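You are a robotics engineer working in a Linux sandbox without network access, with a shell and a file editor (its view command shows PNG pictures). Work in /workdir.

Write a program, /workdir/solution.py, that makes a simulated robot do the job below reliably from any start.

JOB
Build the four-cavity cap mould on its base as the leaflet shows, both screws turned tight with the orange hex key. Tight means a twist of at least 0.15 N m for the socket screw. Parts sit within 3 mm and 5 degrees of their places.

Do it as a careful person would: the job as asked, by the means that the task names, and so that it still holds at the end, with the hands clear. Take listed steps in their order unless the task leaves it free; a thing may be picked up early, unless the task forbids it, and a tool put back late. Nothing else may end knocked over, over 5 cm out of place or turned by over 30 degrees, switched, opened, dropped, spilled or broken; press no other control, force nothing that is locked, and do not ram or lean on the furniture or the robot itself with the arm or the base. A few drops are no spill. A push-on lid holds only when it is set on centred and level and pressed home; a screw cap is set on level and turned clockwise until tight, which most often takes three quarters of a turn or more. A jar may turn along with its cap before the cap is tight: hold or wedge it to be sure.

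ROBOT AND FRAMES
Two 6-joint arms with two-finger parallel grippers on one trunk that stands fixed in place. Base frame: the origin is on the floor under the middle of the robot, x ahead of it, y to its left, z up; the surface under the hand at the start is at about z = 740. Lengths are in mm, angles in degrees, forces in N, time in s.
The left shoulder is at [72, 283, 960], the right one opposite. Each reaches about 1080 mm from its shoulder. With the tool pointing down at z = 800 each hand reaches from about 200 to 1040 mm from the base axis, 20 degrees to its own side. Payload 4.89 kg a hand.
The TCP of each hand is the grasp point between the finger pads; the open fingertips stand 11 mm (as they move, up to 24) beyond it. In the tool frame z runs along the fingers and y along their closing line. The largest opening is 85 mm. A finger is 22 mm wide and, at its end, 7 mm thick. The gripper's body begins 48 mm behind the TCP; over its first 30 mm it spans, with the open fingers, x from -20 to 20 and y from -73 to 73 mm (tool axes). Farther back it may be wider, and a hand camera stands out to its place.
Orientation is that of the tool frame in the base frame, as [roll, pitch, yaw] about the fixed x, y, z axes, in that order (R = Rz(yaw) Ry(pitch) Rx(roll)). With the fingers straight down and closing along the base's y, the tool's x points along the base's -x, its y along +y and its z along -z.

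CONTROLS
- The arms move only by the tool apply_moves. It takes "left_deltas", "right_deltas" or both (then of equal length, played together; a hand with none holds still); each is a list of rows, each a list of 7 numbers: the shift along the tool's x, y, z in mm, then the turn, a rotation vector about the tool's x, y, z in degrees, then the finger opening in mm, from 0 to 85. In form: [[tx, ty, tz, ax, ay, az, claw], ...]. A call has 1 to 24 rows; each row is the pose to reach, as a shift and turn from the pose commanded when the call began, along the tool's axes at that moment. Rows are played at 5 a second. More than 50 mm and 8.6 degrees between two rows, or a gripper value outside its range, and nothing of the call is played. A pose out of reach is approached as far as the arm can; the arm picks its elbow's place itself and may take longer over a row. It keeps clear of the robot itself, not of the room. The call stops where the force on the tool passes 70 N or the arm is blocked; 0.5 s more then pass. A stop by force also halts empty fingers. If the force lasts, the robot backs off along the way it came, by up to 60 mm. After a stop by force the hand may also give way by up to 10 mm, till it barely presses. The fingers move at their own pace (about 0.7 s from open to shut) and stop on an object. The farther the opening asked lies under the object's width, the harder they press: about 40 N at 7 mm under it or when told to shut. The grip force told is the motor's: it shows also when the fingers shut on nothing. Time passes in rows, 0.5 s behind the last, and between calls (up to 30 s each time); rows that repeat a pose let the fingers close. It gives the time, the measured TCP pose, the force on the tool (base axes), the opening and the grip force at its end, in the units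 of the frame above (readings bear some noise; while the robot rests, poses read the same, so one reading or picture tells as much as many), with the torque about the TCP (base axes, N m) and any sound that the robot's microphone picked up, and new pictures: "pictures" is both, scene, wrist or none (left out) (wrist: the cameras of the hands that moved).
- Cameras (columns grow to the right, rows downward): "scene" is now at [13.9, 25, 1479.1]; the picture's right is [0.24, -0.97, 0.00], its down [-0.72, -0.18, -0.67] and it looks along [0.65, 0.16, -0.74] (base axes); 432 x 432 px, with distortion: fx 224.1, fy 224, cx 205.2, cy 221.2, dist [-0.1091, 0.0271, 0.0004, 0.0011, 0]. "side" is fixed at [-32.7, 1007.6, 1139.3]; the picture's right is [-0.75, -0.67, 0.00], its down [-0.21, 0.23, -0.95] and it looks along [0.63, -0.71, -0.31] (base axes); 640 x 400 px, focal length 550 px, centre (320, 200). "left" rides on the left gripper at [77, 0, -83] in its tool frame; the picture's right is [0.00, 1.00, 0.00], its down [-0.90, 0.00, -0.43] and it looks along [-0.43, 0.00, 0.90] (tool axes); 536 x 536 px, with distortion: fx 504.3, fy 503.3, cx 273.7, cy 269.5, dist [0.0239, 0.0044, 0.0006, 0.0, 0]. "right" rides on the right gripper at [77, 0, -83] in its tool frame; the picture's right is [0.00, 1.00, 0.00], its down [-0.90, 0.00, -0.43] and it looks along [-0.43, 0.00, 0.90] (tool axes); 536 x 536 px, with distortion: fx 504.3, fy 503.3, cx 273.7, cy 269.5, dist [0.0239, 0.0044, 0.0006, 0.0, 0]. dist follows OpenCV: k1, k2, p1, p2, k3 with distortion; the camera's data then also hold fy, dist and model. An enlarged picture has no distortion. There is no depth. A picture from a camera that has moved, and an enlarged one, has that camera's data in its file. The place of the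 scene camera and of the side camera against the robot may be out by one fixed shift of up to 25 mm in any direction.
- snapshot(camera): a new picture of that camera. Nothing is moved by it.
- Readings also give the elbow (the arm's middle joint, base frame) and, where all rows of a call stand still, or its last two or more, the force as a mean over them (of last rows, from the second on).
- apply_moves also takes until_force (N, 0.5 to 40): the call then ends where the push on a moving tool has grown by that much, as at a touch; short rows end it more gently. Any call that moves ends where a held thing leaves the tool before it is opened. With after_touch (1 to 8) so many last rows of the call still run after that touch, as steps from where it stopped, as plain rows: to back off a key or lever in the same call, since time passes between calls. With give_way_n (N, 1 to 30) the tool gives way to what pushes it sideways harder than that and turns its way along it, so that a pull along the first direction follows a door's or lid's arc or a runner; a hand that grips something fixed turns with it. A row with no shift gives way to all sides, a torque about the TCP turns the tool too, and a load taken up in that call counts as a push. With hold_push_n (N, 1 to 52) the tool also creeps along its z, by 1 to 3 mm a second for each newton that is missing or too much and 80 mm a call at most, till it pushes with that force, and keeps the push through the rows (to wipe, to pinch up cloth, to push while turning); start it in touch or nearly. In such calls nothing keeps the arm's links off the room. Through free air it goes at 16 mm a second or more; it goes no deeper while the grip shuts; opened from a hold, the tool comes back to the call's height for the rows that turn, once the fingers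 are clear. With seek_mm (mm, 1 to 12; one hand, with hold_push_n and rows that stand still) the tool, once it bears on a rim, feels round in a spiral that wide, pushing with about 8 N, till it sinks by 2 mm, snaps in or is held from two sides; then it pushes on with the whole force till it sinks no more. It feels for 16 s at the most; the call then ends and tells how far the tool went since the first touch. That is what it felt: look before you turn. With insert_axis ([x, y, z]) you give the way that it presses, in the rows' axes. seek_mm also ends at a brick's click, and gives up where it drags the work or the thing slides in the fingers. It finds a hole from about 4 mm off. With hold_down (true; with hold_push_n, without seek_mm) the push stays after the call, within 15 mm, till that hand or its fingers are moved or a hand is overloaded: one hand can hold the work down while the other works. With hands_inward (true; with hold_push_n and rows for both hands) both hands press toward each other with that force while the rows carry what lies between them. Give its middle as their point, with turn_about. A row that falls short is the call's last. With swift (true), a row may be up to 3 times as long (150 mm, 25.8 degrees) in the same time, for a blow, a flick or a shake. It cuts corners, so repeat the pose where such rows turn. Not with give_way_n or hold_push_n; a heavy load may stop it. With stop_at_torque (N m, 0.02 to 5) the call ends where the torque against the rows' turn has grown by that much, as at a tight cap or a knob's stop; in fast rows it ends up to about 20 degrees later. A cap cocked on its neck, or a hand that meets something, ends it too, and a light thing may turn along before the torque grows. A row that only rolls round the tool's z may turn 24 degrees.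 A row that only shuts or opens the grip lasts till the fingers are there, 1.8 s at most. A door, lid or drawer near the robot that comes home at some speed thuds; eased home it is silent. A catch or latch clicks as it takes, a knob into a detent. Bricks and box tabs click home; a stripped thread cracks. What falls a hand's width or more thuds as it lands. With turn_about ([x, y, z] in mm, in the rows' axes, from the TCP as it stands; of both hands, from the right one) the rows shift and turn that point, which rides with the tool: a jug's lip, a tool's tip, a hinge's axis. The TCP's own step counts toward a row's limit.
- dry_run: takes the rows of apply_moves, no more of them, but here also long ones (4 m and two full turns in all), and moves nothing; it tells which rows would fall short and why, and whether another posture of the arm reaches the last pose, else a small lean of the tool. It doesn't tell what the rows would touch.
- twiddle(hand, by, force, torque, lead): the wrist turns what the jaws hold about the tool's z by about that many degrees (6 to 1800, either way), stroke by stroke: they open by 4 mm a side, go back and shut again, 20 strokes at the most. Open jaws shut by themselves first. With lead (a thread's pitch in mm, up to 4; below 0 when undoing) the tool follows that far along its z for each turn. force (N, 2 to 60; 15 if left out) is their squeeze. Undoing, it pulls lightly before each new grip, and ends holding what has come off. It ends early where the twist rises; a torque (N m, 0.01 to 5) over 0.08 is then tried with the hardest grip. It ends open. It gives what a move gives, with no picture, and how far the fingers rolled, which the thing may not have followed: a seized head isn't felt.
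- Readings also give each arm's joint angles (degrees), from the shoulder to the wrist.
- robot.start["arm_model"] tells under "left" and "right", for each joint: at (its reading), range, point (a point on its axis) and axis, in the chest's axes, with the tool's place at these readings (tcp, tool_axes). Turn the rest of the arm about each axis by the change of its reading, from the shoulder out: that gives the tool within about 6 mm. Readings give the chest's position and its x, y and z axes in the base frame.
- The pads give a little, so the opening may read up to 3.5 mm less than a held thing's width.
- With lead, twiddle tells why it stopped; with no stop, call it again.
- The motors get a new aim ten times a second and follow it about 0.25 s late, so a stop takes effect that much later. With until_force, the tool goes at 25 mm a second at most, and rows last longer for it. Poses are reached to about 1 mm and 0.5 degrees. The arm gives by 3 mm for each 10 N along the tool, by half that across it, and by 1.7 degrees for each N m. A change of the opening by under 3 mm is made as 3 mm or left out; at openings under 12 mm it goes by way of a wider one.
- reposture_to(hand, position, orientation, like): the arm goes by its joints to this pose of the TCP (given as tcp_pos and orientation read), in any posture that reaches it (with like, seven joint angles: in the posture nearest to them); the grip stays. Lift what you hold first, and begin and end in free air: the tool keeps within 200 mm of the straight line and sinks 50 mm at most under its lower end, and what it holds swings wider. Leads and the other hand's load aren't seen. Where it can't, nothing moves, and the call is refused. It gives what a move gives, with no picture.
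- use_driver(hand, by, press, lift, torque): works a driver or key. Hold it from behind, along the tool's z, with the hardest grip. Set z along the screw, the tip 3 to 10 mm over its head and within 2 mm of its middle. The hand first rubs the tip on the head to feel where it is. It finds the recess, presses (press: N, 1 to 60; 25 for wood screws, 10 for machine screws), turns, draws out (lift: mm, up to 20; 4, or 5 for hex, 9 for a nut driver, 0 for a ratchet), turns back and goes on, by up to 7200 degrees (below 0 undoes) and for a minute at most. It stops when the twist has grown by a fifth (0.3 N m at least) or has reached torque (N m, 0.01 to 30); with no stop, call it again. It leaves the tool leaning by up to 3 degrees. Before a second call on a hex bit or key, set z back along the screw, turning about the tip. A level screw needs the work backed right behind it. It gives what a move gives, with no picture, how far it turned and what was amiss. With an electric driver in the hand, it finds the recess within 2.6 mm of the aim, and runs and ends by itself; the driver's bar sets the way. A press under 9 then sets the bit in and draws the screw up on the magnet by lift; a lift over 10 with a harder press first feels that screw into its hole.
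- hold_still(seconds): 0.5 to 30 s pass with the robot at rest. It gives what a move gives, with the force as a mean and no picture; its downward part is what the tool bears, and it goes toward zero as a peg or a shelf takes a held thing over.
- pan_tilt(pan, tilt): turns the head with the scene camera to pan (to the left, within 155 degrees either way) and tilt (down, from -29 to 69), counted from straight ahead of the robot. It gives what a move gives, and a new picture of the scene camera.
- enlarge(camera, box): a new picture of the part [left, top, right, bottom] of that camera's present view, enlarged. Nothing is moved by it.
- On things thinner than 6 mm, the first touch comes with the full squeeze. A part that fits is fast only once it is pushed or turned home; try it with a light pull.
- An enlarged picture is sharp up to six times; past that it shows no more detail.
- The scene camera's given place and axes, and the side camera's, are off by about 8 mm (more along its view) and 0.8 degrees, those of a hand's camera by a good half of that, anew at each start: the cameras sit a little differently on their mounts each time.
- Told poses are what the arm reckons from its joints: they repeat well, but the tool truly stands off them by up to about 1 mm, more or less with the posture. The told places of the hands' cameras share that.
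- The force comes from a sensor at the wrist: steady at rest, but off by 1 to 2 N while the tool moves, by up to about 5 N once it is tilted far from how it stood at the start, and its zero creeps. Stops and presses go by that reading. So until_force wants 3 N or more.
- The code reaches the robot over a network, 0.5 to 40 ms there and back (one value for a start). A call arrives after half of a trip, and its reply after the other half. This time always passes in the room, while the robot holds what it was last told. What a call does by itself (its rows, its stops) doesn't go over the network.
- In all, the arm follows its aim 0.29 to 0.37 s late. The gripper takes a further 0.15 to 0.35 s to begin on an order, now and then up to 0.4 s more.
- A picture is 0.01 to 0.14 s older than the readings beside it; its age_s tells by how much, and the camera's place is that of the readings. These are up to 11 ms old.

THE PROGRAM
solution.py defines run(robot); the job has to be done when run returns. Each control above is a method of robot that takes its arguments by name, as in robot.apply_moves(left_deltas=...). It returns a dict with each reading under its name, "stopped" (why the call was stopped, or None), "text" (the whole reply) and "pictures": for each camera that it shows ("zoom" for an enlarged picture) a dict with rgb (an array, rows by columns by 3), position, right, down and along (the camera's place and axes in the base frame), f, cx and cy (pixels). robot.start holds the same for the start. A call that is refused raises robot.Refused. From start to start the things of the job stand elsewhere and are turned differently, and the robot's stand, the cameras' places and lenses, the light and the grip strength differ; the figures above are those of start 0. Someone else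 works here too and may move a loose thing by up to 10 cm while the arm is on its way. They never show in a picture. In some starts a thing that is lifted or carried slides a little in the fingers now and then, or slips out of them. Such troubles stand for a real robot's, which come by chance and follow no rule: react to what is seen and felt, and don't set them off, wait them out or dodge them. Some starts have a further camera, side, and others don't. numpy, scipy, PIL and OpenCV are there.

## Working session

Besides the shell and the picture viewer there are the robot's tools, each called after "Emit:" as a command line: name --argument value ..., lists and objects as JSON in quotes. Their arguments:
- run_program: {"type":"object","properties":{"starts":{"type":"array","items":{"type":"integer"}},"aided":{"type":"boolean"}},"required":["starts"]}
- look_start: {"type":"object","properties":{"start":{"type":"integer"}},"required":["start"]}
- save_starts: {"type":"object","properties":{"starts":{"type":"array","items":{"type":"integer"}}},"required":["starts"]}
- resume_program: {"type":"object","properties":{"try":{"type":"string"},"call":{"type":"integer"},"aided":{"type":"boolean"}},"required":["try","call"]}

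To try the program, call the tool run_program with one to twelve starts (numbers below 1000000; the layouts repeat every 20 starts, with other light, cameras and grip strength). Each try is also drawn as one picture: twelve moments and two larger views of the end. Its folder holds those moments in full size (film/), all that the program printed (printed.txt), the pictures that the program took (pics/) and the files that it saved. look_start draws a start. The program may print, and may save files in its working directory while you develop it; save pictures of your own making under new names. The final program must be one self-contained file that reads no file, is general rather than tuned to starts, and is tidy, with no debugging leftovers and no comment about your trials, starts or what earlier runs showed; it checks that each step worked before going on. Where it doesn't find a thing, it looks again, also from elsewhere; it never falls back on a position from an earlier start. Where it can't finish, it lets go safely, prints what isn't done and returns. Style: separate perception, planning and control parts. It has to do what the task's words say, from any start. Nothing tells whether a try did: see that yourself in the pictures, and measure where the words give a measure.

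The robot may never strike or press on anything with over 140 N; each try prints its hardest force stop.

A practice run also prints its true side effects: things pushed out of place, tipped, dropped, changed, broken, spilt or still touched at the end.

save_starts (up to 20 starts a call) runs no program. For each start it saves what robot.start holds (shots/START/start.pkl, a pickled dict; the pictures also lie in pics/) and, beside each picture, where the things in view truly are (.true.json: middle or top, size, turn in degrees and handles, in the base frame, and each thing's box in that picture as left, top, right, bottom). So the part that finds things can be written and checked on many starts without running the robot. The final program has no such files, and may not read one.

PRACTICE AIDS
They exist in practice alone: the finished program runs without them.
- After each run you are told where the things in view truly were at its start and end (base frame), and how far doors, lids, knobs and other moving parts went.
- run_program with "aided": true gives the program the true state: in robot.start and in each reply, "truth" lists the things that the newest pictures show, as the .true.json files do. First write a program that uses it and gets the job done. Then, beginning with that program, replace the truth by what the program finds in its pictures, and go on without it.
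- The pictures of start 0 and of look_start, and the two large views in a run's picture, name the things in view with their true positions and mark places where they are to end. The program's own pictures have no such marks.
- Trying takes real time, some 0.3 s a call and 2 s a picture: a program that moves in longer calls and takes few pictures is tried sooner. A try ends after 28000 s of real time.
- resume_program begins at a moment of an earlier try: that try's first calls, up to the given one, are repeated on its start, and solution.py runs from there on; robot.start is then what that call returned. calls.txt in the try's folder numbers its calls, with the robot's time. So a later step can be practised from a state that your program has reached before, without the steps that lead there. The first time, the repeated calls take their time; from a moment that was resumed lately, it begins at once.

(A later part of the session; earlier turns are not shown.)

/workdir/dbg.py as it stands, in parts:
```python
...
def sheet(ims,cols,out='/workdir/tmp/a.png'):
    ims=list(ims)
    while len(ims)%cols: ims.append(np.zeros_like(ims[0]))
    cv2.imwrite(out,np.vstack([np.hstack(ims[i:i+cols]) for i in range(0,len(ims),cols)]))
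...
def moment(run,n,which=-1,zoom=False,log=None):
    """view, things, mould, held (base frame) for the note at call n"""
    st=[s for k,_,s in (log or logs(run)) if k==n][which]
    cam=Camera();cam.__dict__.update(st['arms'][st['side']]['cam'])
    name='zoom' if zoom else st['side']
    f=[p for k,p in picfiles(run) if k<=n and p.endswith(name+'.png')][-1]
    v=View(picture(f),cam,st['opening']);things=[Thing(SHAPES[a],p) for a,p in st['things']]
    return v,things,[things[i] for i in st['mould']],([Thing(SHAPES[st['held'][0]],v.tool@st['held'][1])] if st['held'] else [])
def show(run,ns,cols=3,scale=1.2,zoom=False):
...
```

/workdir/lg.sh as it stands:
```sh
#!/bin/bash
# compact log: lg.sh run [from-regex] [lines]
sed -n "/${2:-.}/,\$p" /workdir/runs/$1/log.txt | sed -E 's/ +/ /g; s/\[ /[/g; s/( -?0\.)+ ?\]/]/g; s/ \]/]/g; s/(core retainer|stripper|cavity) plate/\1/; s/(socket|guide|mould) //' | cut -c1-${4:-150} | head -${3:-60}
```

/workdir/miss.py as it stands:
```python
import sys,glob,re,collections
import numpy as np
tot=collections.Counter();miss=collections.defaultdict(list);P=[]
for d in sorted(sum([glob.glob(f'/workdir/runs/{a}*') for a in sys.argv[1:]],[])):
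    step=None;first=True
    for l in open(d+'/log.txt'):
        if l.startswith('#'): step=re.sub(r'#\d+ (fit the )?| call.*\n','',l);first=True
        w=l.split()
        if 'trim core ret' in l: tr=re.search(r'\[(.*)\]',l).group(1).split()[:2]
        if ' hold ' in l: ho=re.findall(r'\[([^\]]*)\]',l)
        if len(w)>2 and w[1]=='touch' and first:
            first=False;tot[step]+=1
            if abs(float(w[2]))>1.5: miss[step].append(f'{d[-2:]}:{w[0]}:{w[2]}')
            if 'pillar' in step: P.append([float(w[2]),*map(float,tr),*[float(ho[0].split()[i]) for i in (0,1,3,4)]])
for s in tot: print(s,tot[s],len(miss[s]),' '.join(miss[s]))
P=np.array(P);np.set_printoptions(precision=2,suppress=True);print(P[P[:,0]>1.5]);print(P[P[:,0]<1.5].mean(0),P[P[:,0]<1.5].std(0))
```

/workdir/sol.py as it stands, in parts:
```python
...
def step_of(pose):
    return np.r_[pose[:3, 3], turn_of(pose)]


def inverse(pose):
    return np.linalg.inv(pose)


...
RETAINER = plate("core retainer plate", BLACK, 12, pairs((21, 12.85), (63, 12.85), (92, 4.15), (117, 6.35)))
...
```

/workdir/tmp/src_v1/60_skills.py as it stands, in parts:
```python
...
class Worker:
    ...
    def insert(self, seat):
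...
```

Emit:
run_program --starts '[84,85,86,87,88,89,90,91,92,94,95,98]'

```text
start 84: the program ran to its end; ended at 2644 s after 1277 calls; force stops 0; side effects: none; picture: runs/038_start84/film.png
truly, at the start (base frame, mm): mould base middle [510.0, 128.0, 752.0], turned -89.0 degrees; core retainer plate middle [306.0, 473.0, 746.0], turned -93.0 degrees; stripper plate middle [414.0, 448.0, 746.0], turned -84.0 degrees; cavity plate middle [555.0, 490.0, 753.0], turned 97.0 degrees; core middle [335.0, 105.0, 764.0], turned 37.0 degrees; stripper ring middle [427.0, -374.0, 746.0], turned -99.0 degrees; core middle [403.0, 25.0, 764.0], turned 160.0 degrees; stripper ring middle [374.0, -202.0, 746.0], turned -146.0 degrees; core middle [238.0, 102.0, 764.0], turned -8.0 degrees; stripper ring middle [586.0, -179.0, 746.0], turned -12.0 degrees; core middle [289.0, -14.0, 764.0], turned -178.0 degrees; stripper ring middle [309.0, -389.0, 746.0], turned -170.0 degrees; guide pillar middle [497.0, -145.0, 783.0], turned -86.0 degrees; guide bush middle [417.0, -120.0, 756.0], turned 116.0 degrees; guide pillar middle [500.0, -185.0, 783.0], turned -86.0 degrees; guide bush middle [305.0, -244.0, 756.0], turned -1.0 degrees
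truly, at the end (base frame, mm): mould base middle [510.0, 128.0, 752.0], turned -89.0 degrees; core retainer plate middle [510.0, 128.0, 771.0], turned 91.0 degrees; stripper plate middle [510.0, 127.0, 783.0], turned 91.0 degrees; cavity plate middle [555.0, 490.0, 753.0], turned 97.0 degrees; core middle [511.0, 107.0, 783.0], turned -20.0 degrees; stripper ring middle [427.0, -374.0, 746.0], turned -99.0 degrees; core middle [512.0, 65.0, 783.0], turned 102.0 degrees; stripper ring middle [374.0, -202.0, 746.0], turned -146.0 degrees; core middle [509.0, 191.0, 783.0], turned -69.0 degrees; stripper ring middle [562.0, 87.0, 771.0], turned 61.0 degrees; core middle [510.0, 149.0, 783.0], turned -73.0 degrees; stripper ring middle [309.0, -389.0, 746.0], turned -170.0 degrees; guide pillar middle [555.0, 144.0, 771.0], turned 178.0 degrees; guide bush middle [417.0, -120.0, 756.0], turned 116.0 degrees; guide pillar middle [600.0, 119.0, 758.0], turned -76.0 degrees; guide bush middle [305.0, -244.0, 756.0], turned -1.0 degrees
GAVE UP step 11 the guide pillar stopped 30.1 mm from its level
the guide pillar has turned in the fingers; trying again
the stripper plate stopped 41.9 mm from its level; trying again
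the stripper plate stopped 41.9 mm from its level; trying again
DROP 14 stripper ring call 934 at [543.7, 139.5, 870.0]
the stripper ring slipped out of the fingers; trying again
the fingers did not get round the stripper ring; trying again
the fingers did not get round the stripper ring; trying again
the fingers did not get round the stripper ring; trying again
the fingers did not get round the stripper ring; trying again
the fingers did not get round the stripper ring; trying again
the fingers did not get round the stripper ring; trying again
GAVE UP step 14 the fingers did not get round the stripper ring
Stopped: the fingers did not get round the stripper ring. Not done: fit the stripper ring, fit the stripper ring, fit the stripper ring, fit the stripper ring, fit the cavity plate, fit the guide bush | seeks 36 | real 5630 s

start 85: the program ran to its end; ended at 2034 s after 1108 calls; force stops 0; side effects: none; picture: runs/038_start85/film.png
truly, at the start (base frame, mm): mould base middle [465.0, 250.0, 752.0], turned -4.0 degrees; core retainer plate middle [346.0, 526.0, 746.0], turned -91.0 degrees; stripper plate middle [472.0, 484.0, 746.0], turned -101.0 degrees; cavity plate middle [684.0, 482.0, 753.0], turned -18.0 degrees; core middle [442.0, 65.0, 764.0], turned 143.0 degrees; stripper ring middle [495.0, 6.0, 746.0], turned -169.0 degrees; core middle [338.0, 138.0, 764.0], turned -126.0 degrees; stripper ring middle [365.0, -1.0, 746.0], turned 134.0 degrees; core middle [474.0, -127.0, 764.0], turned -170.0 degrees; stripper ring middle [655.0, -129.0, 746.0], turned -84.0 degrees; core middle [364.0, -74.0, 764.0], turned -79.0 degrees; stripper ring middle [588.0, -351.0, 746.0], turned 176.0 degrees; guide pillar middle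 [565.0, -70.0, 783.0], turned -90.0 degrees; guide bush middle [591.0, 80.0, 756.0], turned 144.0 degrees; guide pillar middle [565.0, -110.0, 783.0], turned -90.0 degrees; guide bush middle [321.0, -220.0, 756.0], turned -166.0 degrees
truly, at the end (base frame, mm): mould base middle [465.0, 249.0, 752.0], turned -4.0 degrees; core retainer plate middle [465.0, 250.0, 771.0], turned 177.0 degrees; stripper plate middle [465.0, 250.0, 783.0], turned 176.0 degrees; cavity plate middle [465.0, 250.0, 802.0], turned -4.0 degrees; core middle [486.0, 248.0, 783.0], turned 169.0 degrees; stripper ring middle [402.0, 254.0, 791.0], turned -139.0 degrees; core middle [528.0, 246.0, 783.0], turned -100.0 degrees; stripper ring middle [444.0, 251.0, 791.0], turned 10.0 degrees; core middle [402.0, 254.0, 783.0], turned -129.0 degrees; stripper ring middle [486.0, 248.0, 791.0], turned -116.0 degrees; core middle [444.0, 251.0, 783.0], turned -38.0 degrees; guide pillar middle [359.0, 56.0, 746.0], turned 38.0 degrees; guide bush middle [348.0, 257.0, 809.0], turned 155.0 degrees; guide pillar middle [336.0, 28.0, 746.0], turned -122.0 degrees; guide bush middle [582.0, 242.0, 809.0], turned -111.0 degrees; sprue bush middle [465.0, 249.0, 816.0], turned -18.0 degrees
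DROP 6 socket screw call 184 at [500.7, -2.2, 867.3]
the socket screw slipped out of the fingers; trying again
DROP 11 guide pillar call 429 at [567.0, -72.2, 929.3]
the guide pillar slipped out of the fingers; trying again
the guide pillar has turned in the fingers; trying again
the guide pillar has turned in the fingers; trying again
the guide pillar has turned in the fingers; trying again
the left arm fell short; trying again
DROP 13 stripper plate call 686 at [523.2, 326.2, 870.6]
the stripper plate slipped out of the fingers; trying again
the fingers did not get round the stripper ring; trying again
the fingers did not get round the stripper ring; trying again
DROP 17 stripper ring call 921 at [615.0, -265.1, 916.1]
the stripper ring slipped out of the fingers; trying again
The mould is built. | seeks 6 | real 4160 s

start 86: the program ran to its end; ended at 1911 s after 1116 calls; force stops 0; side effects: none; picture: runs/038_start86/film.png
truly, at the start (base frame, mm): mould base middle [511.0, 185.0, 752.0], turned -95.0 degrees; core retainer plate middle [365.0, 428.0, 746.0], turned 93.0 degrees; stripper plate middle [471.0, 547.0, 746.0], turned -95.0 degrees; cavity plate middle [597.0, 504.0, 753.0], turned -99.0 degrees; core middle [377.0, 80.0, 764.0], turned 93.0 degrees; stripper ring middle [350.0, -255.0, 746.0], turned 79.0 degrees; core middle [396.0, 16.0, 764.0], turned 121.0 degrees; stripper ring middle [493.0, -165.0, 746.0], turned -100.0 degrees; core middle [320.0, 94.0, 764.0], turned -149.0 degrees; stripper ring middle [408.0, -221.0, 746.0], turned 29.0 degrees; core middle [624.0, 97.0, 764.0], turned 112.0 degrees; stripper ring middle [556.0, -154.0, 746.0], turned 131.0 degrees; guide pillar middle [636.0, -23.0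, 783.0], turned -81.0 degrees; guide bush middle [625.0, 262.0, 756.0], turned 57.0 degrees; guide pillar middle [643.0, -63.0, 783.0], turned -81.0 degrees; guide bush middle [407.0, 253.0, 756.0], turned -125.0 degrees
truly, at the end (base frame, mm): mould base middle [511.0, 185.0, 752.0], turned -95.0 degrees; core retainer plate middle [512.0, 185.0, 771.0], turned 85.0 degrees; stripper plate middle [512.0, 186.0, 783.0], turned -95.0 degrees; cavity plate middle [512.0, 186.0, 802.0], turned -95.0 degrees; core middle [506.0, 123.0, 783.0], turned -42.0 degrees; stripper ring middle [517.0, 248.0, 791.0], turned 29.0 degrees; core middle [514.0, 206.0, 783.0], turned -126.0 degrees; stripper ring middle [510.0, 164.0, 791.0], turned -148.0 degrees; core middle [518.0, 248.0, 783.0], turned -47.0 degrees; stripper ring middle [514.0, 206.0, 791.0], turned -20.0 degrees; core middle [510.0, 164.0, 783.0], turned 31.0 degrees; stripper ring middle [506.0, 123.0, 791.0], turned -130.0 degrees; guide pillar middle [523.0, 302.0, 783.0], turned 27.0 degrees; guide bush middle [523.0, 302.0, 809.0], turned 24.0 degrees; guide pillar middle [501.0, 69.0, 784.0], turned -96.0 degrees; guide bush middle [501.0, 69.0, 809.0], turned 137.0 degrees
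the core slipped out of the fingers; trying again
the core slipped out of the fingers; trying again
DROP 5 core retainer plate call 262 at [445.8, 255.6, 860.2]
the core retainer plate slipped out of the fingers; trying again
the stripper ring slipped out of the fingers; trying again
DROP 16 stripper ring call 705 at [407.4, -217.4, 809.6]
the stripper ring slipped out of the fingers; trying again
the stripper ring slipped out of the fingers; trying again
DROP 20 guide bush call 900 at [542.7, 311.5, 892.7]
the guide bush slipped out of the fingers; trying again
the guide bush slipped out of the fingers; trying again
DROP 22 locating ring call 1057 at [494.2, 163.3, 881.7]
the locating ring slipped out of the fingers; trying again
The mould is built. | seeks 0 | real 4167 s

start 87: the program ran to its end; ended at 1703 s after 949 calls; force stops 0; side effects: none; picture: runs/038_start87/film.png
truly, at the start (base frame, mm): mould base middle [392.0, 184.0, 752.0], turned 168.0 degrees; core retainer plate middle [301.0, 434.0, 746.0], turned 89.0 degrees; stripper plate middle [474.0, 522.0, 746.0], turned -79.0 degrees; cavity plate middle [607.0, 444.0, 753.0], turned -83.0 degrees; core middle [372.0, -214.0, 764.0], turned 99.0 degrees; stripper ring middle [601.0, 203.0, 746.0], turned 13.0 degrees; core middle [614.0, -15.0, 764.0], turned -26.0 degrees; stripper ring middle [303.0, -61.0, 746.0], turned 67.0 degrees; core middle [630.0, -133.0, 764.0], turned -64.0 degrees; stripper ring middle [270.0, -4.0, 746.0], turned -3.0 degrees; core middle [530.0, -331.0, 764.0], turned -79.0 degrees; stripper ring middle [470.0, 16.0, 746.0], turned -89.0 degrees; guide pillar middle [565.0, -70.0, 783.0], turned -90.0 degrees; guide bush middle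 [433.0, -352.0, 756.0], turned 129.0 degrees; guide pillar middle [565.0, -110.0, 783.0], turned -90.0 degrees; guide bush middle [526.0, 21.0, 756.0], turned 44.0 degrees
truly, at the end (base frame, mm): mould base middle [392.0, 184.0, 752.0], turned 168.0 degrees; core retainer plate middle [391.0, 184.0, 771.0], turned -12.0 degrees; stripper plate middle [392.0, 184.0, 783.0], turned 168.0 degrees; cavity plate middle [393.0, 184.0, 802.0], turned 168.0 degrees; core middle [371.0, 188.0, 783.0], turned 146.0 degrees; stripper ring middle [413.0, 179.0, 791.0], turned 15.0 degrees; core middle [453.0, 170.0, 783.0], turned -68.0 degrees; stripper ring middle [454.0, 170.0, 791.0], turned 99.0 degrees; core middle [412.0, 179.0, 783.0], turned 117.0 degrees; stripper ring middle [372.0, 188.0, 791.0], turned 32.0 degrees; core middle [330.0, 197.0, 783.0], turned -76.0 degrees; stripper ring middle [331.0, 197.0, 791.0], turned -85.0 degrees; guide pillar middle [278.0, 209.0, 784.0], turned -71.0 degrees; guide bush middle [506.0, 159.0, 809.0], turned 177.0 degrees; guide pillar middle [506.0, 159.0, 784.0], turned -13.0 degrees; guide bush middle [278.0, 209.0, 809.0], turned 64.0 degrees
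DROP 2 core call 99 at [614.5, -99.1, 893.8]
the core slipped out of the fingers; trying again
the core is not where it was; trying again
DROP 5 core retainer plate call 329 at [301.4, 434.0, 807.0]
the core retainer plate slipped out of the fingers; trying again
DROP 21 sprue bush call 822 at [413.2, 179.4, 906.5]
the sprue bush slipped out of the fingers; trying again
DROP 22 locating ring call 890 at [414.4, -159.0, 851.2]
the locating ring slipped out of the fingers; trying again
The mould is built. | seeks 0 | real 3802 s

start 88: the program ran to its end; ended at 2614 s after 1433 calls; force stops 0; side effects: none; picture: runs/038_start88/film.png
truly, at the start (base frame, mm): mould base middle [459.0, 278.0, 752.0], turned -89.0 degrees; core retainer plate middle [253.0, 723.0, 746.0], turned -99.0 degrees; stripper plate middle [395.0, 613.0, 746.0], turned -93.0 degrees; cavity plate middle [566.0, 677.0, 753.0], turned 60.0 degrees; core middle [553.0, 373.0, 764.0], turned 136.0 degrees; stripper ring middle [340.0, 393.0, 746.0], turned -83.0 degrees; core middle [306.0, 160.0, 764.0], turned 0.0 degrees; stripper ring middle [335.0, 2.0, 746.0], turned -71.0 degrees; core middle [389.0, 81.0, 764.0], turned 14.0 degrees; stripper ring middle [225.0, 136.0, 746.0], turned -177.0 degrees; core middle [251.0, -153.0, 764.0], turned 178.0 degrees; stripper ring middle [296.0, 71.0, 746.0], turned 176.0 degrees; guide pillar middle [518.0, 82.0, 783.0], turned -96.0 degrees; guide bush middle [641.0, -24.0, 756.0], turned 156.0 degrees; guide pillar middle [514.0, 42.0, 783.0], turned -96.0 degrees; guide bush middle [259.0, -9.0, 756.0], turned -74.0 degrees
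truly, at the end (base frame, mm): mould base middle [458.0, 278.0, 752.0], turned -89.0 degrees; core retainer plate middle [458.0, 278.0, 771.0], turned 91.0 degrees; stripper plate middle [458.0, 278.0, 783.0], turned -89.0 degrees; cavity plate middle [458.0, 279.0, 802.0], turned 91.0 degrees; core middle [459.0, 215.0, 783.0], turned 49.0 degrees; stripper ring middle [459.0, 216.0, 791.0], turned 171.0 degrees; core middle [458.0, 299.0, 783.0], turned -56.0 degrees; stripper ring middle [457.0, 342.0, 791.0], turned 46.0 degrees; core middle [458.0, 257.0, 783.0], turned -55.0 degrees; stripper ring middle [457.0, 300.0, 791.0], turned -73.0 degrees; core middle [457.0, 341.0, 783.0], turned -32.0 degrees; stripper ring middle [459.0, 258.0, 791.0], turned -64.0 degrees; guide pillar middle [549.0, 304.0, 746.0], turned -56.0 degrees; guide bush middle [456.0, 397.0, 809.0], turned 59.0 degrees; guide pillar middle [539.0, 361.0, 746.0], turned -36.0 degrees; guide bush middle [460.0, 162.0, 809.0], turned -119.0 degrees
22 at [437.3, 279.0, 867.5]
the socket screw slipped out of the fingers; trying again
the guide pillar has turned in the fingers; trying again
the guide pillar is not seen in its place; trying again
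the guide pillar has turned in the fingers; trying again
the left arm fell short; trying again
the guide pillar has turned in the fingers; trying again
the guide pillar has turned in the fingers; trying again
the guide pillar has turned in the fingers; trying again
the hand cannot bring the guide pillar to its place; trying again
the guide pillar has turned in the fingers; trying again
the guide pillar has turned in the fingers; trying again
the guide pillar has turned in the fingers; trying again
GAVE UP step 12 the guide pillar has turned in the fingers
DROP 20 guide bush call 1232 at [603.4, 161.2, 902.1]
the guide bush slipped out of the fingers; trying again
DROP 21 sprue bush call 1352 at [512.3, -11.4, 904.9]
the sprue bush slipped out of the fingers; trying again
The mould is built. | seeks 10 | real 5189 s

start 89: the program ran to its end; ended at 2138 s after 998 calls; force stops 0; side effects: none; picture: runs/038_start89/film.png
truly, at the start (base frame, mm): mould base middle [429.0, 94.0, 752.0], turned -90.0 degrees; core retainer plate middle [255.0, 412.0, 746.0], turned -74.0 degrees; stripper plate middle [391.0, 417.0, 746.0], turned -89.0 degrees; cavity plate middle [554.0, 360.0, 753.0], turned -97.0 degrees; core middle [552.0, -16.0, 764.0], turned -170.0 degrees; stripper ring middle [272.0, -93.0, 746.0], turned -173.0 degrees; core middle [260.0, 123.0, 764.0], turned 88.0 degrees; stripper ring middle [567.0, 59.0, 746.0], turned 13.0 degrees; core middle [400.0, -249.0, 764.0], turned -150.0 degrees; stripper ring middle [257.0, 35.0, 746.0], turned 18.0 degrees; core middle [306.0, -252.0, 764.0], turned -5.0 degrees; stripper ring middle [246.0, -235.0, 746.0], turned -114.0 degrees; guide pillar middle [497.0, -106.0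, 783.0], turned -66.0 degrees; guide bush middle [336.0, 120.0, 756.0], turned 80.0 degrees; guide pillar middle [514.0, -143.0, 783.0], turned -66.0 degrees; guide bush middle [267.0, -20.0, 756.0], turned 143.0 degrees
truly, at the end (base frame, mm): mould base middle [429.0, 94.0, 752.0], turned -90.0 degrees; core retainer plate middle [402.0, -29.0, 771.0], turned 103.0 degrees; stripper plate middle [391.0, 417.0, 746.0], turned -89.0 degrees; cavity plate middle [554.0, 360.0, 753.0], turned -97.0 degrees; core middle [429.0, 73.0, 783.0], turned -118.0 degrees; stripper ring middle [272.0, -93.0, 746.0], turned -173.0 degrees; core middle [337.0, 68.0, 764.0], turned -13.0 degrees; stripper ring middle [567.0, 59.0, 746.0], turned 13.0 degrees; core middle [429.0, 115.0, 783.0], turned -167.0 degrees; stripper ring middle [257.0, 35.0, 746.0], turned 18.0 degrees; core middle [428.0, 157.0, 783.0], turned -30.0 degrees; stripper ring middle [246.0, -235.0, 746.0], turned -114.0 degrees; guide pillar middle [519.0, -100.0, 783.0], turned -67.0 degrees; guide bush middle [339.0, 121.0, 756.0], turned 83.0 degrees; guide pillar middle [532.0, -138.0, 783.0], turned -72.0 degrees; guide bush middle [267.0, -20.0, 756.0], turned 143.0 degrees
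he fingers did not close on the core; trying again
the fingers did not close on the core; trying again
the fingers did not close on the core; trying again
the fingers did not close on the core; trying again
GAVE UP step 1 the fingers did not close on the core
the core retainer plate stopped 41.1 mm from its level; trying again
the core retainer plate caught at one end; trying again
the core retainer plate stopped 41.5 mm from its level; trying again
the core retainer plate stopped 41.2 mm from its level; trying again
the core retainer plate stopped 41.5 mm from its level; trying again
the core retainer plate stopped 41.3 mm from its level; trying again
the core retainer plate stopped 41.4 mm from its level; trying again
GAVE UP step 5 the core retainer plate stopped 42.2 mm from its level
Stopped: the core retainer plate stopped 42.2 mm from its level. Not done: fit the core retainer plate, fit the socket screw, fit the socket screw, tighten a screw, tighten a screw, put the key back,  | seeks 21 | real 4353 s

start 90: the program ran to its end; ended at 887 s after 497 calls; force stops 0; side effects: none; picture: runs/038_start90/film.png
truly, at the start (base frame, mm): mould base middle [489.0, 202.0, 752.0], turned 119.0 degrees; core retainer plate middle [270.0, 485.0, 746.0], turned -95.0 degrees; stripper plate middle [393.0, 559.0, 746.0], turned -82.0 degrees; cavity plate middle [590.0, 604.0, 753.0], turned 135.0 degrees; core middle [364.0, -9.0, 764.0], turned -89.0 degrees; stripper ring middle [268.0, 125.0, 746.0], turned -9.0 degrees; core middle [220.0, -119.0, 764.0], turned 109.0 degrees; stripper ring middle [251.0, 29.0, 746.0], turned -85.0 degrees; core middle [310.0, -85.0, 764.0], turned 87.0 degrees; stripper ring middle [389.0,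 -93.0, 746.0], turned 50.0 degrees; core middle [250.0, -181.0, 764.0], turned -127.0 degrees; stripper ring middle [329.0, 110.0, 746.0], turned 115.0 degrees; guide pillar middle [532.0, -12.0, 783.0], turned -97.0 degrees; guide bush middle [307.0, 190.0, 756.0], turned 75.0 degrees; guide pillar middle [527.0, -52.0, 783.0], turned -97.0 degrees; guide bush middle [308.0, 280.0, 756.0], turned 87.0 degrees
truly, at the end (base frame, mm): mould base middle [489.0, 202.0, 752.0], turned 119.0 degrees; core retainer plate middle [488.0, 202.0, 771.0], turned 119.0 degrees; stripper plate middle [393.0, 559.0, 746.0], turned -82.0 degrees; cavity plate middle [590.0, 604.0, 753.0], turned 135.0 degrees; core middle [518.0, 146.0, 783.0], turned -106.0 degrees; stripper ring middle [268.0, 125.0, 746.0], turned -9.0 degrees; core middle [478.0, 221.0, 783.0], turned -117.0 degrees; stripper ring middle [251.0, 29.0, 746.0], turned -85.0 degrees; core middle [498.0, 183.0, 783.0], turned 61.0 degrees; stripper ring middle [389.0, -93.0, 746.0], turned 50.0 degrees; core middle [458.0, 257.0, 783.0], turned 47.0 degrees; stripper ring middle [329.0, 110.0, 746.0], turned 115.0 degrees; guide pillar middle [532.0, -12.0, 783.0], turned -97.0 degrees; guide bush middle [307.0, 190.0, 756.0], turned 75.0 degrees; guide pillar middle [527.0, -52.0, 783.0], turned -97.0 degrees; guide bush middle [308.0, 280.0, 756.0], turned 87.0 degrees
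 screw slipped out of the fingers; trying again
no hand can get at the socket screw; trying again
no hand can get at the socket screw; trying again
no hand can get at the socket screw; trying again
no hand can get at the socket screw; trying again
no hand can get at the socket screw; trying again
no hand can get at the socket screw; trying again
GAVE UP step 6 no hand can get at the socket screw
no hand can get at the socket screw; trying again
no hand can get at the socket screw; trying again
no hand can get at the socket screw; trying again
no hand can get at the socket screw; trying again
no hand can get at the socket screw; trying again
no hand can get at the socket screw; trying again
no hand can get at the socket screw; trying again
GAVE UP step 7 no hand can get at the socket screw
Stopped: no hand can get at the socket screw. Not done: fit the socket screw, tighten a screw, tighten a screw, put the key back, fit the guide pillar, fit the guide pillar, fit the stripper plate, fi | seeks 0 | real 2190 s

start 91: the program ran to its end; ended at 2075 s after 1035 calls; force stops 0; side effects: none; picture: runs/038_start91/film.png
truly, at the start (base frame, mm): mould base middle [432.0, 231.0, 752.0], turned -90.0 degrees; core retainer plate middle [293.0, 360.0, 746.0], turned 88.0 degrees; stripper plate middle [323.0, 648.0, 746.0], turned -91.0 degrees; cavity plate middle [534.0, 587.0, 753.0], turned 75.0 degrees; core middle [219.0, 57.0, 764.0], turned -92.0 degrees; stripper ring middle [572.0, 252.0, 746.0], turned -150.0 degrees; core middle [382.0, -131.0, 764.0], turned -32.0 degrees; stripper ring middle [242.0, 191.0, 746.0], turned 175.0 degrees; core middle [477.0, -200.0, 764.0], turned 153.0 degrees; stripper ring middle [433.0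, 6.0, 746.0], turned -140.0 degrees; core middle [278.0, -217.0, 764.0], turned 156.0 degrees; stripper ring middle [352.0, 13.0, 746.0], turned 124.0 degrees; guide pillar middle [532.0, 55.0, 783.0], turned -87.0 degrees; guide bush middle [553.0, 117.0, 756.0], turned -70.0 degrees; guide pillar middle [535.0, 15.0, 783.0], turned -87.0 degrees; guide bush middle [412.0, -55.0, 756.0], turned -14.0 degrees
truly, at the end (base frame, mm): mould base middle [432.0, 231.0, 752.0], turned -90.0 degrees; core retainer plate middle [432.0, 231.0, 771.0], turned 90.0 degrees; stripper plate middle [323.0, 648.0, 746.0], turned -91.0 degrees; cavity plate middle [534.0, 587.0, 753.0], turned 75.0 degrees; core middle [432.0, 168.0, 783.0], turned -142.0 degrees; stripper ring middle [572.0, 252.0, 746.0], turned -150.0 degrees; core middle [432.0, 210.0, 783.0], turned -78.0 degrees; stripper ring middle [242.0, 191.0, 746.0], turned 175.0 degrees; core middle [432.0, 252.0, 783.0], turned -129.0 degrees; stripper ring middle [433.0, 6.0, 746.0], turned -140.0 degrees; core middle [432.0, 295.0, 783.0], turned -55.0 degrees; stripper ring middle [352.0, 13.0, 746.0], turned 124.0 degrees; guide pillar middle [527.0, 216.0, 746.0], turned -100.0 degrees; guide bush middle [553.0, 117.0, 756.0], turned -70.0 degrees; guide pillar middle [433.0, 252.0, 824.0], turned 15.0 degrees; guide bush middle [412.0, -55.0, 756.0], turned -14.0 degrees
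 in the fingers; trying again
the guide pillar has turned in the fingers; trying again
the guide pillar has turned in the fingers; trying again
the guide pillar has turned in the fingers; trying again
the guide pillar stopped 27.1 mm from its level; trying again
GAVE UP step 11 the guide pillar stopped 27.6 mm from its level
the guide pillar has turned in the fingers; trying again
the guide pillar has turned in the fingers; trying again
the guide pillar stopped 29.0 mm from its level; trying again
the guide pillar has turned in the fingers; trying again
the guide pillar stopped 28.8 mm from its level; trying again
the guide pillar stopped 27.8 mm from its level; trying again
the guide pillar has turned in the fingers; trying again
GAVE UP step 12 the guide pillar has turned in the fingers
Stopped: the guide pillar has turned in the fingers. Not done: fit the guide pillar, fit the stripper plate, fit the stripper ring, fit the stripper ring, fit the stripper ring, fit the stripper ring, | seeks 19 | real 4646 s

start 92: the program ran to its end; ended at 796 s after 429 calls; force stops 0; side effects: cm key is still touched; picture: runs/038_start92/film.png
truly, at the start (base frame, mm): mould base middle [343.0, 121.0, 752.0], turned 34.0 degrees; core retainer plate middle [268.0, 528.0, 746.0], turned -72.0 degrees; stripper plate middle [398.0, 423.0, 746.0], turned -88.0 degrees; cavity plate middle [539.0, 506.0, 753.0], turned -95.0 degrees; core middle [538.0, 130.0, 764.0], turned 132.0 degrees; stripper ring middle [392.0, -316.0, 746.0], turned -126.0 degrees; core middle [252.0, -140.0, 764.0], turned 122.0 degrees; stripper ring middle [317.0, -379.0, 746.0], turned 124.0 degrees; core middle [279.0, -258.0, 764.0], turned 108.0 degrees; stripper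 ring middle [596.0, -384.0, 746.0], turned 65.0 degrees; core middle [310.0, -102.0, 764.0], turned 70.0 degrees; stripper ring middle [353.0, -217.0, 746.0], turned 106.0 degrees; guide pillar middle [515.0, -120.0, 783.0], turned -90.0 degrees; guide bush middle [432.0, -255.0, 756.0], turned -36.0 degrees; guide pillar middle [515.0, -160.0, 783.0], turned -90.0 degrees; guide bush middle [551.0, -50.0, 756.0], turned -148.0 degrees
truly, at the end (base frame, mm): mould base middle [343.0, 121.0, 752.0], turned 34.0 degrees; core retainer plate middle [343.0, 121.0, 771.0], turned -145.0 degrees; stripper plate middle [398.0, 423.0, 746.0], turned -88.0 degrees; cavity plate middle [539.0, 506.0, 753.0], turned -95.0 degrees; core middle [360.0, 133.0, 783.0], turned -179.0 degrees; stripper ring middle [392.0, -316.0, 746.0], turned -126.0 degrees; core middle [326.0, 109.0, 783.0], turned -143.0 degrees; stripper ring middle [317.0, -379.0, 746.0], turned 124.0 degrees; core middle [395.0, 156.0, 783.0], turned -142.0 degrees; stripper ring middle [596.0, -384.0, 746.0], turned 65.0 degrees; core middle [291.0, 85.0, 783.0], turned 164.0 degrees; stripper ring middle [353.0, -217.0, 746.0], turned 106.0 degrees; guide pillar middle [515.0, -120.0, 783.0], turned -90.0 degrees; guide bush middle [432.0, -255.0, 756.0], turned -36.0 degrees; guide pillar middle [515.0, -160.0, 783.0], turned -90.0 degrees; guide bush middle [551.0, -50.0, 756.0], turned -148.0 degrees
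DROP 6 socket screw call 194 at [434.8, 183.9, 850.3]
the socket screw slipped out of the fingers; trying again
no hand can get at the socket screw; trying again
no hand can get at the socket screw; trying again
no hand can get at the socket screw; trying again
no hand can get at the socket screw; trying again
no hand can get at the socket screw; trying again
no hand can get at the socket screw; trying again
GAVE UP step 6 no hand can get at the socket screw
no hand can get at the socket screw; trying again
no hand can get at the socket screw; trying again
no hand can get at the socket screw; trying again
CRASH Traceback (most recent call last):
IndexError: list index out of range | seeks 0 | real 2089 s

start 94: the program ran to its end; ended at 1119 s after 600 calls; force stops 0; side effects: none; picture: runs/038_start94/film.png
truly, at the start (base frame, mm): mould base middle [430.0, 153.0, 752.0], turned -84.0 degrees; core retainer plate middle [271.0, 373.0, 746.0], turned -74.0 degrees; stripper plate middle [466.0, 483.0, 746.0], turned -82.0 degrees; cavity plate middle [570.0, 419.0, 753.0], turned -93.0 degrees; core middle [588.0, 222.0, 764.0], turned -131.0 degrees; stripper ring middle [368.0, -60.0, 746.0], turned 92.0 degrees; core middle [587.0, -57.0, 764.0], turned 43.0 degrees; stripper ring middle [435.0, -296.0, 746.0], turned 8.0 degrees; core middle [235.0, 124.0, 764.0], turned 166.0 degrees; stripper ring middle [256.0, -277.0, 746.0], turned -78.0 degrees; core middle [372.0, -259.0, 764.0], turned 163.0 degrees; stripper ring middle [595.0, 72.0, 746.0], turned -111.0 degrees; guide pillar middle [508.0, -63.0, 783.0], turned -88.0 degrees; guide bush middle [255.0, 49.0, 756.0], turned -158.0 degrees; guide pillar middle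 [510.0, -103.0, 783.0], turned -88.0 degrees; guide bush middle [281.0, -218.0, 756.0], turned -3.0 degrees
truly, at the end (base frame, mm): mould base middle [430.0, 153.0, 752.0], turned -84.0 degrees; core retainer plate middle [429.0, 153.0, 771.0], turned -84.0 degrees; stripper plate middle [466.0, 483.0, 746.0], turned -82.0 degrees; cavity plate middle [570.0, 419.0, 753.0], turned -93.0 degrees; core middle [432.0, 132.0, 783.0], turned 145.0 degrees; stripper ring middle [368.0, -60.0, 746.0], turned 92.0 degrees; core middle [428.0, 174.0, 783.0], turned -11.0 degrees; stripper ring middle [435.0, -296.0, 746.0], turned 8.0 degrees; core middle [436.0, 90.0, 783.0], turned 112.0 degrees; stripper ring middle [256.0, -277.0, 746.0], turned -78.0 degrees; core middle [423.0, 216.0, 783.0], turned 60.0 degrees; stripper ring middle [595.0, 72.0, 746.0], turned -111.0 degrees; guide pillar middle [509.0, -64.0, 783.0], turned -85.0 degrees; guide bush middle [255.0, 49.0, 756.0], turned -158.0 degrees; guide pillar middle [510.0, -103.0, 783.0], turned -88.0 degrees; guide bush middle [281.0, -218.0, 756.0], turned -3.0 degrees
n
DROP 8 hex key call 363 at [499.1, 8.4, 967.8]
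the hex key slipped out of the fingers; trying again
the fingers did not get round the hex key; trying again
the fingers did not get round the hex key; trying again
the fingers did not get round the hex key; trying again
there is no free spot for the hex key; trying again
there is no free spot for the hex key; trying again
there is no free spot for the hex key; trying again
GAVE UP step 8 there is no free spot for the hex key
the hex key was not found; trying again
the hex key was not found; trying again
the hex key was not found; trying again
the hex key was not found; trying again
the hex key was not found; trying again
the hex key was not found; trying again
the hex key was not found; trying again
GAVE UP step 9 the hex key was not found
Stopped: the hex key was not found. Not done: tighten a screw, put the key back, fit the guide pillar, fit the guide pillar, fit the stripper plate, fit the stripper ring, fit the stripper ring, fit t | seeks 0 | real 2712 s

start 95: the program ran to its end; ended at 3194 s after 1513 calls; force stops 0; side effects: none; picture: runs/038_start95/film.png
truly, at the start (base frame, mm): mould base middle [354.0, 194.0, 752.0], turned -16.0 degrees; core retainer plate middle [270.0, 503.0, 746.0], turned -91.0 degrees; stripper plate middle [402.0, 493.0, 746.0], turned -86.0 degrees; cavity plate middle [517.0, 507.0, 753.0], turned -99.0 degrees; core middle [595.0, 70.0, 764.0], turned -37.0 degrees; stripper ring middle [440.0, -354.0, 746.0], turned -86.0 degrees; core middle [572.0, 256.0, 764.0], turned 5.0 degrees; stripper ring middle [289.0, -319.0, 746.0], turned 177.0 degrees; core middle [431.0, -179.0, 764.0], turned -33.0 degrees; stripper ring middle [271.0, -50.0, 746.0], turned -56.0 degrees; core middle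 [444.0, -59.0, 764.0], turned 87.0 degrees; stripper ring middle [610.0, -224.0, 746.0], turned 151.0 degrees; guide pillar middle [523.0, -67.0, 783.0], turned -95.0 degrees; guide bush middle [434.0, 58.0, 756.0], turned -45.0 degrees; guide pillar middle [520.0, -107.0, 783.0], turned -95.0 degrees; guide bush middle [335.0, 30.0, 756.0], turned -43.0 degrees
truly, at the end (base frame, mm): 
 trying again
the guide pillar was not found; trying again
the guide pillar was not found; trying again
the guide pillar was not found; trying again
the guide pillar was not found; trying again
the guide pillar was not found; trying again
GAVE UP step 12 the guide pillar was not found
the stripper plate stopped 29.3 mm from its level; trying again
the stripper plate stopped 28.7 mm from its level; trying again
the stripper plate stopped 29.1 mm from its level; trying again
the stripper plate stopped 28.9 mm from its level; trying again
the stripper plate stopped 29.0 mm from its level; trying again
the stripper plate stopped 28.8 mm from its level; trying again
the stripper plate stopped 28.9 mm from its level; trying again
GAVE UP step 13 the stripper plate stopped 28.8 mm from its level
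Stopped: the stripper plate stopped 28.8 mm from its level. Not done: fit the stripper plate, fit the stripper ring, fit the stripper ring, fit the stripper ring, fit the stripper ring, fit the cavity | seeks 24 | real 7153 s

start 98: the program ran to its end; ended at 2007 s after 1094 calls; force stops 0; side effects: none; picture: runs/038_start98/film.png
truly, at the start (base frame, mm): mould base middle [361.0, 285.0, 752.0], turned 1.0 degrees; core retainer plate middle [294.0, 544.0, 746.0], turned -94.0 degrees; stripper plate middle [389.0, 506.0, 746.0], turned -90.0 degrees; cavity plate middle [585.0, 602.0, 753.0], turned -16.0 degrees; core middle [261.0, -84.0, 764.0], turned -103.0 degrees; stripper ring middle [668.0, 29.0, 746.0], turned 121.0 degrees; core middle [705.0, -71.0, 764.0], turned -101.0 degrees; stripper ring middle [445.0, 162.0, 746.0], turned 122.0 degrees; core middle [361.0, 96.0, 764.0], turned 125.0 degrees; stripper ring middle [416.0, -18.0, 746.0], turned 91.0 degrees; core middle [211.0, 10.0, 764.0], turned 138.0 degrees; stripper ring middle [425.0, 69.0, 746.0], turned -158.0 degrees; guide pillar middle [518.0, -5.0, 783.0], turned -91.0 degrees; guide bush middle [399.0, -145.0, 756.0], turned -62.0 degrees; guide pillar middle [517.0, -45.0, 783.0], turned -91.0 degrees; guide bush middle [262.0, 89.0, 756.0], turned 54.0 degrees
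truly, at the end (base frame, mm): mould base middle [361.0, 284.0, 752.0], turned 1.0 degrees; core retainer plate middle [361.0, 285.0, 771.0], turned -179.0 degrees; stripper plate middle [359.0, 382.0, 746.0], turned -175.0 degrees; cavity plate middle [585.0, 602.0, 753.0], turned -16.0 degrees; core middle [382.0, 285.0, 783.0], turned -45.0 degrees; stripper ring middle [668.0, 29.0, 746.0], turned 121.0 degrees; core middle [424.0, 286.0, 783.0], turned -69.0 degrees; stripper ring middle [424.0, 286.0, 783.0], turned 77.0 degrees; core middle [298.0, 284.0, 783.0], turned 155.0 degrees; stripper ring middle [416.0, -18.0, 746.0], turned 91.0 degrees; core middle [340.0, 284.0, 783.0], turned 140.0 degrees; stripper ring middle [385.0, 284.0, 806.0], turned 92.0 degrees; guide pillar middle [365.0, 198.0, 746.0], turned 138.0 degrees; guide bush middle [399.0, -145.0, 756.0], turned -62.0 degrees; guide pillar middle [392.0, 161.0, 746.0], turned -141.0 degrees; guide bush middle [262.0, 89.0, 756.0], turned 54.0 degrees
get at the stripper plate; trying again
no hand can get at the stripper plate; trying again
no hand can get at the stripper plate; trying again
no hand can get at the stripper plate; trying again
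no hand can get at the stripper plate; trying again
no hand can get at the stripper plate; trying again
GAVE UP step 13 no hand can get at the stripper plate
the stripper ring has turned in the fingers; trying again
the left arm fell short; trying again
the stripper ring has turned in the fingers; trying again
the stripper ring has turned in the fingers; trying again
the stripper ring has turned in the fingers; trying again
the stripper ring has turned in the fingers; trying again
the stripper ring has turned in the fingers; trying again
GAVE UP step 15 the stripper ring has turned in the fingers
Stopped: the stripper ring has turned in the fingers. Not done: fit the stripper ring, fit the stripper ring, fit the stripper ring, fit the cavity plate, fit the guide bush, fit the guide bush, fit t | seeks 10 | real 4358 s
```

```bash
cd /workdir; for s in 84 88 91; do ./lg.sh 038_start$s '^#11' 22 150 | grep -v 'holder\|own'; done; for s in 86 87 85 95 98; do ./lg.sh 038_start$s '^#11' 60 150 | grep -A1 -m2 'hold pillar'; done
```

```text
#11 fit the pillar call 484 t 960.8 left
 484 grasp left False 0 7 1.69
 487 trim pillar 0.69/75 [0.28 0.38 0. 0.18 -0.08]
 489 trim pillar 0.67/75 [-0.31 -0.13 0. -0.14 0.17]
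 495 refit base 0.79/507 [-0.6 -0.55]
 495 trim core retainer 0.77/126 [-0.5 0.16 0. 0. 0. 0.09]
 496 hold pillar 0.64/103 [-0.12 0.26 -0.05 0.48 -0.09] 0.70/103 [-0.8 0.35 0.79 0.57 0.18]
 501 touch 32.15 [0.3 0. 0.7] [-0.32 0.49]
 502 hold pillar 0.61/87 [0.12 0. -0.05 -0.09 0.41] 0.65/87 [-0.33 0.08 0.54 0.01 0.83]
 503 touch 32.19 [0.7 0.1 0.5] [-0.25 0.51]
 504 hold pillar 0.62/87 [0.09 -0.02 -0.05 -0.04 0.26] 0.63/87 [-0.42 0.07 0.57 0.06 0.45]
 505 seek 31.55 [-0.09 -2.26]
 506 touch 31.65 [0.3 0.4 0.8] [-0.59 -2.36]
 507 hold pillar 0.58/86 [-0.35 -0.02 -0.1 -0.22 0.27] 0.59/92 [-1.31 0.07 1.01 -0.06 0.41]
 508 seek 30.84 [-0.75 -2.28]
 509 touch 30.84 [-0.2 0. 1.1] [-0.95 -2.38]
 510 hold pillar 0.63/86 [-0.64 0.15 -0.1 0.19 0.28] 0.62/78 [-4.17 0.01 -10.84 0.12 -6.86]
#11 fit the pillar call 556 t 1078.1 left
 556 grasp left False 0 7 1.96
 559 trim pillar 0.69/75 [0.43 0.19 0. 0.06 -0.14]
 561 trim pillar 0.66/75 [-0.1 -0.05 0. -0.06 0.1]
 567 refit base 0.79/486 [-0.11 0.11 0. 0. 0. 0.01]
 567 trim core retainer 0.74/125 [-1.65 -0.14 0. 0. 0. 0.01]
 568 hold pillar 0.65/103 [0.24 -0.05 0.08 -0.28 -0.31] 0.67/103 [-1.08 -0.17 1.72 -0.33 0.27]
 573 touch 32.23 [0.6 0.4 1.2] [-0.2 0.38]
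 574 hold pillar 0.51/85 [-0.01 0.03 0.05 0.41 0.32] 0.65/79 [-3.73 1.52 -11.73 -0.2 -8.3]
the pillar has turned in the fingers; trying again
#11 fit the pillar call 575 t 1105.0 left
 578 refit base 0.78/504 [0.07 0.02 0.01 -0.01 0. 0.04]
 578 trim core retainer 0.79/138 [2.16 -0.11 0.34]
 579 hold pillar 0.43/103 [0.3 0.04 0.05 0.07 0.02] 0.50/102 [2.58 0. 4.08 -0.55 -18.01]
 584 touch 20.78 [0.4 -1.3 3.] [-0.2 0.41]
 585 touch 20.98 [0.6 -0.6 1.1] [-0.8 0.91]
#11 fit the pillar call 474 t 937.3 left
 474 grasp left False 0 7 1.85
 477 trim pillar 0.63/75 [0.31 0.2 0. 0.07 -0.13]
 479 trim pillar 0.66/75 [-0.33 0. 0. 0.01 0.15]
 485 refit base 0.75/498 [-0.53 0.27 0. 0. 0. 0.01]
 485 trim core retainer 0.67/133 [-0.4 0.04 0. 0. 0. -0.09]
 486 hold pillar 0.67/103 [-0.09 0.06 0. 0.1 -0.22] 0.69/103 [-0.52 0.04 0.48 0.08 -0.03]
 491 touch 31.70 [-0.3 -1.7 0.8] [0.17 0.13]
 492 hold pillar 0.54/86 [0.02 -0.02 0.04 -0.02 0.17] 0.57/79 [-7.47 -0.28 -7.88 -0.18 -13.45]
 493 touch 31.66 [0. -1.5 1.] [0.24 0.01]
 494 hold pillar 0.52/85 [0. 0.04 0.03 0.19 0.12] 0.61/79 [-10.28 -0.45 -5.89 -0.05 -16.22]
the pillar has turned in the fingers; trying again
#11 fit the pillar call 495 t 966.3 left
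 498 refit base 0.71/603 [-0.1 -0.14 -0.03 0. 0. -0.01]
 498 trim core retainer 0.73/157 [0.23 -0.06 0.07 -0.02 0. 0.08]
 499 hold pillar 0.39/103 [0.07 0.1 0.01 0.28 0.17] 0.54/101 [6.47 0.23 4.63 -0.07 20.15]
 547 hold pillar 0.64/103 [0.26 -0.1 0.07 -0.32 -0.19] 0.67/103 [-1.02 -0.22 1.48 -0.36 0.36]
 552 touch 18.14 [0.2 0.1 -0.9] [0.38 -0.35]
--
 568 hold pillar 0.64/103 [0.83 0.01 0.2 0.11 -0.9] 0.72/103 [-2.52 -0.34 3.94 -0.03 0.59]
 573 touch 1.41 [0.3 -0.5] [0.54]
 583 hold pillar 0.74/103 [0.02 -0.18 0.03 -0.1 -0.32] 0.76/103 [-0.85 -0.18 1.08 -0.05 0.03]
 588 touch -0.34 [-0.4 0.8 0.1] [0.3 0.02]
--
 603 hold pillar 0.64/103 [0.56 -0.17 0.07 -0.24 0.53] 0.66/103 [-0.41 -0.13 1.29 -0.18 0.97]
 608 touch -0.06 [-0.6 1.1 0.1] [0.01 0.03]
 486 hold pillar 0.72/103 [0.25 0.03 0.01 -0.27 0.15] 0.71/103 [-0.01 0.15 0.29 -0.16 0.28]
 491 touch 31.89 [0.6 -0.4 0.9] [0.47 -0.12]
 492 hold pillar 0.49/85 [0. 0. 0.01 -0.1 0.3] 0.52/79 [-4.31 0.2 -4.53 0.17 2.3]
 493 touch 31.79 [0.6 0.1 0.7] [0.14 -0.45]
 482 hold pillar 0.71/103 [0.19 -0.3 0.04 -0.34 -0.56] 0.72/103 [-2.47 -0.06 2.98 -0.12 0.68]
 487 touch -0.03 [-0.7 0.2 1.4] [0.53 -0.15]
 539 hold pillar 0.68/103 [0.22 -0.1 0.03 0.34 -0.24] 0.69/103 [-0.19 -0.17 0.49 0.3 -0.06]
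 544 touch 31.87 [1.2 -1.3 1.1] [-0.07 -0.17]
 545 hold pillar 0.55/86 [0. -0.01 0.02 -0.04 -0.03] 0.61/86 [-2.15 -0.21 2.06 0.23 -1.53]
 546 touch 31.85 [1.6 -1.7 0.9] [-0.08 0.11]
```

```bash
cd /workdir && python3 miss.py 027 031 032 035 2>&1 | cut -c1-260; python3 miss.py 038 | cut -c1-600 | head -12; cat > tmp/w2.py <<'E'
import sys; sys.path.insert(0,'/workdir')
from dbg import *
ims=[]
for run,n in (('038_start84',502),('038_start84',574),('038_start88',492),('038_start85',492)):
    ims+=show(run,[n],0,.7,True)
    v,things,mould,held=moment(run,n,zoom=True);print(step_of(inverse(mould[0].pose)@[t for t in mould if t.shape is RETAINER][0].pose))
sheet(ims,4)
E
python3 tmp/w2.py
```

```text
core 111 4 51:83:5.42 46:112:5.24 75:145:4.14 83:143:2.20
core retainer plate 28 1 44:142:5.41
socket screw 52 0 
put the key back 22 2 41:360:28.86 78:684:28.91
guide pillar 50 15 40:297:31.65 56:372:30.68 56:394:29.73 73:670:18.83 73:697:31.96 75:704:31.73 75:731:30.62 81:936:18.82 81:957:26.27 81:1113:18.47 81:1134:27.94 81:1246:31.47 81:1278:26.38 81:1413:16.70 81:1434:28.06
stripper plate 25 9 40:329:36.48 40:343:4.03 44:357:34.58 57:395:35.28 80:871:18.99 81:1470:29.97 81:1499:29.94 81:1559:29.77 81:1588:30.07
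stripper ring 78 4 40:446:2.05 45:331:3.02 55:592:-1.71 55:649:-2.42
cavity plate 18 4 43:390:7.79 41:554:6.68 73:913:7.31 78:941:6.20
guide bush 36 10 53:660:-2.03 55:704:-2.42 55:729:-1.55 56:591:17.20 57:567:-1.74 73:1010:-1.65 74:1268:17.49 74:1297:-1.88 76:896:17.32 76:923:-2.38
sprue bush 15 0 
locating ring 18 0 
tighten a screw 16 2 72:384:29.03 82:561:29.33
[[31.65  1.07 -0.22 -0.04  0.16  0.55 -0.34]
 [30.68 -0.68  0.72  0.05  0.05 -0.45  0.1 ]
 [29.73  0.66  0.25 -0.48  0.03 -0.33 -0.32]
 [18.83  1.09 -1.31 -0.13 -0.17 -0.15 -0.68]
 [31.96  1.2  -0.14  0.15 -0.17 -0.32 -0.85]
 [31.73  0.89  0.62 -0.53  0.21 -0.22 -0.47]
 [30.62  0.05  0.06 -0.05  0.08 -0.1   0.6 ]
 [18.82  0.74 -0.36  0.51 -0.07 -0.02 -0.45]
 [26.27 -0.05 -0.08  0.1  -0.03  0.1   0.98]
 [18.47  0.04 -0.06 -0.14 -0.05  0.14 -0.71]
 [27.94 -0.01  0.02  0.32  0.    0.31  1.84]
 [31.47  0.   -0.01 -0.13 -0.06  0.03 -0.54]
 [26.38 -0.05  0.    0.01  0.02  0.13 -0.29]
 [16.7   0.11  0.02 -0.41 -0.09 -0.21 -0.19]
 [28.06 -0.1  -0.03  0.18 -0.02  0.16  1.08]]
[-0.01  0.23 -0.    0.    0.04  0.01 -0.42] [0.27 0.7  0.52 0.24 0.14 0.29 0.27]
core 47 3 87:240:5.22 92:104:5.17 98:170:5.64
core retainer plate 18 7 89:695:41.10 89:768:41.60 89:795:41.18 89:857:41.70 89:889:41.33 89:951:41.94 89:983:41.19
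socket screw 19 0 
put the key back 8 1 91:469:29.01
guide pillar 48 44 84:501:32.15 84:523:30.60 84:574:32.19 84:596:30.84 84:647:32.15 84:669:30.90 84:720:31.93 84:742:30.85 84:773:31.92 84:784:26.82 85:491:31.89 85:560:31.98 85:571:33.04 85:619:32.00 85:664:32.39 86:552:18.14 88:573:32.23 88:584:20.78 88:775:32.30 88:786:32.06 88:826:31.66 88:967:31.79 88:978:31.66 88:1018:31.79 88:1030:31.77 91:491:31.70 91:504:33.46 91:568:32.06 91:581:33.14 91:621:32.25 91:633:35.32 91:697:32.06 91:724:28.59 91:755:32.20 91:766:34.44 91:830:31.69 91:852:29.11 91:945:31.86 91:967:28.90 91:1018:32.06 91:1029:34.12 98:544:31.87 98:589:31.89 98:637:31.70
stripper plate 15 11 84:826:41.73 84:853:41.62 84:911:41.86 95:1207:30.06 95:1236:29.11 95:1294:30.05 95:1323:29.34 95:1381:30.17 95:1410:29.13 95:1468:29.92 95:1497:29.06
stripper ring 25 10 85:977:-1.61 98:795:-3.24 98:825:14.52 98:836:18.42 98:918:17.44 98:929:18.60 98:996:18.08 98:1007:18.29 98:1074:17.94 98:1085:18.57
cavity plate 4 1 88:1192:6.64
guide bush 8 4 85:1033:-1.59 85:1058:-1.66 87:778:-1.68 87:803:-2.01
sprue bush 4 0 
locating ring 4 0 
tighten a screw 1 0 
[  -0.7     0.13   25.      0.      0.   -179.39]Traceback (most recent call last):
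  File "/workdir/tmp/w2.py", line 5, in <module>
    ims+=show(run,[n],0,.7,True)
         ~~~~^^^^^^^^^^^^^^^^^^^
  File "/workdir/dbg.py", line 43, in show
    v,things,mould,held=moment(run,n,zoom=zoom)
                        ~~~~~~^^^^^^^^^^^^^^^^^
  File "/workdir/dbg.py", line 34, in moment
    st=[s for k,_,s in (log or logs(run)) if k==n][which]
       ~~~~~~~~~~~~~~~~~~~~~~~~~~~~~~~~~~~~~~~~~~~^^^^^^^
IndexError: list index out of range
```

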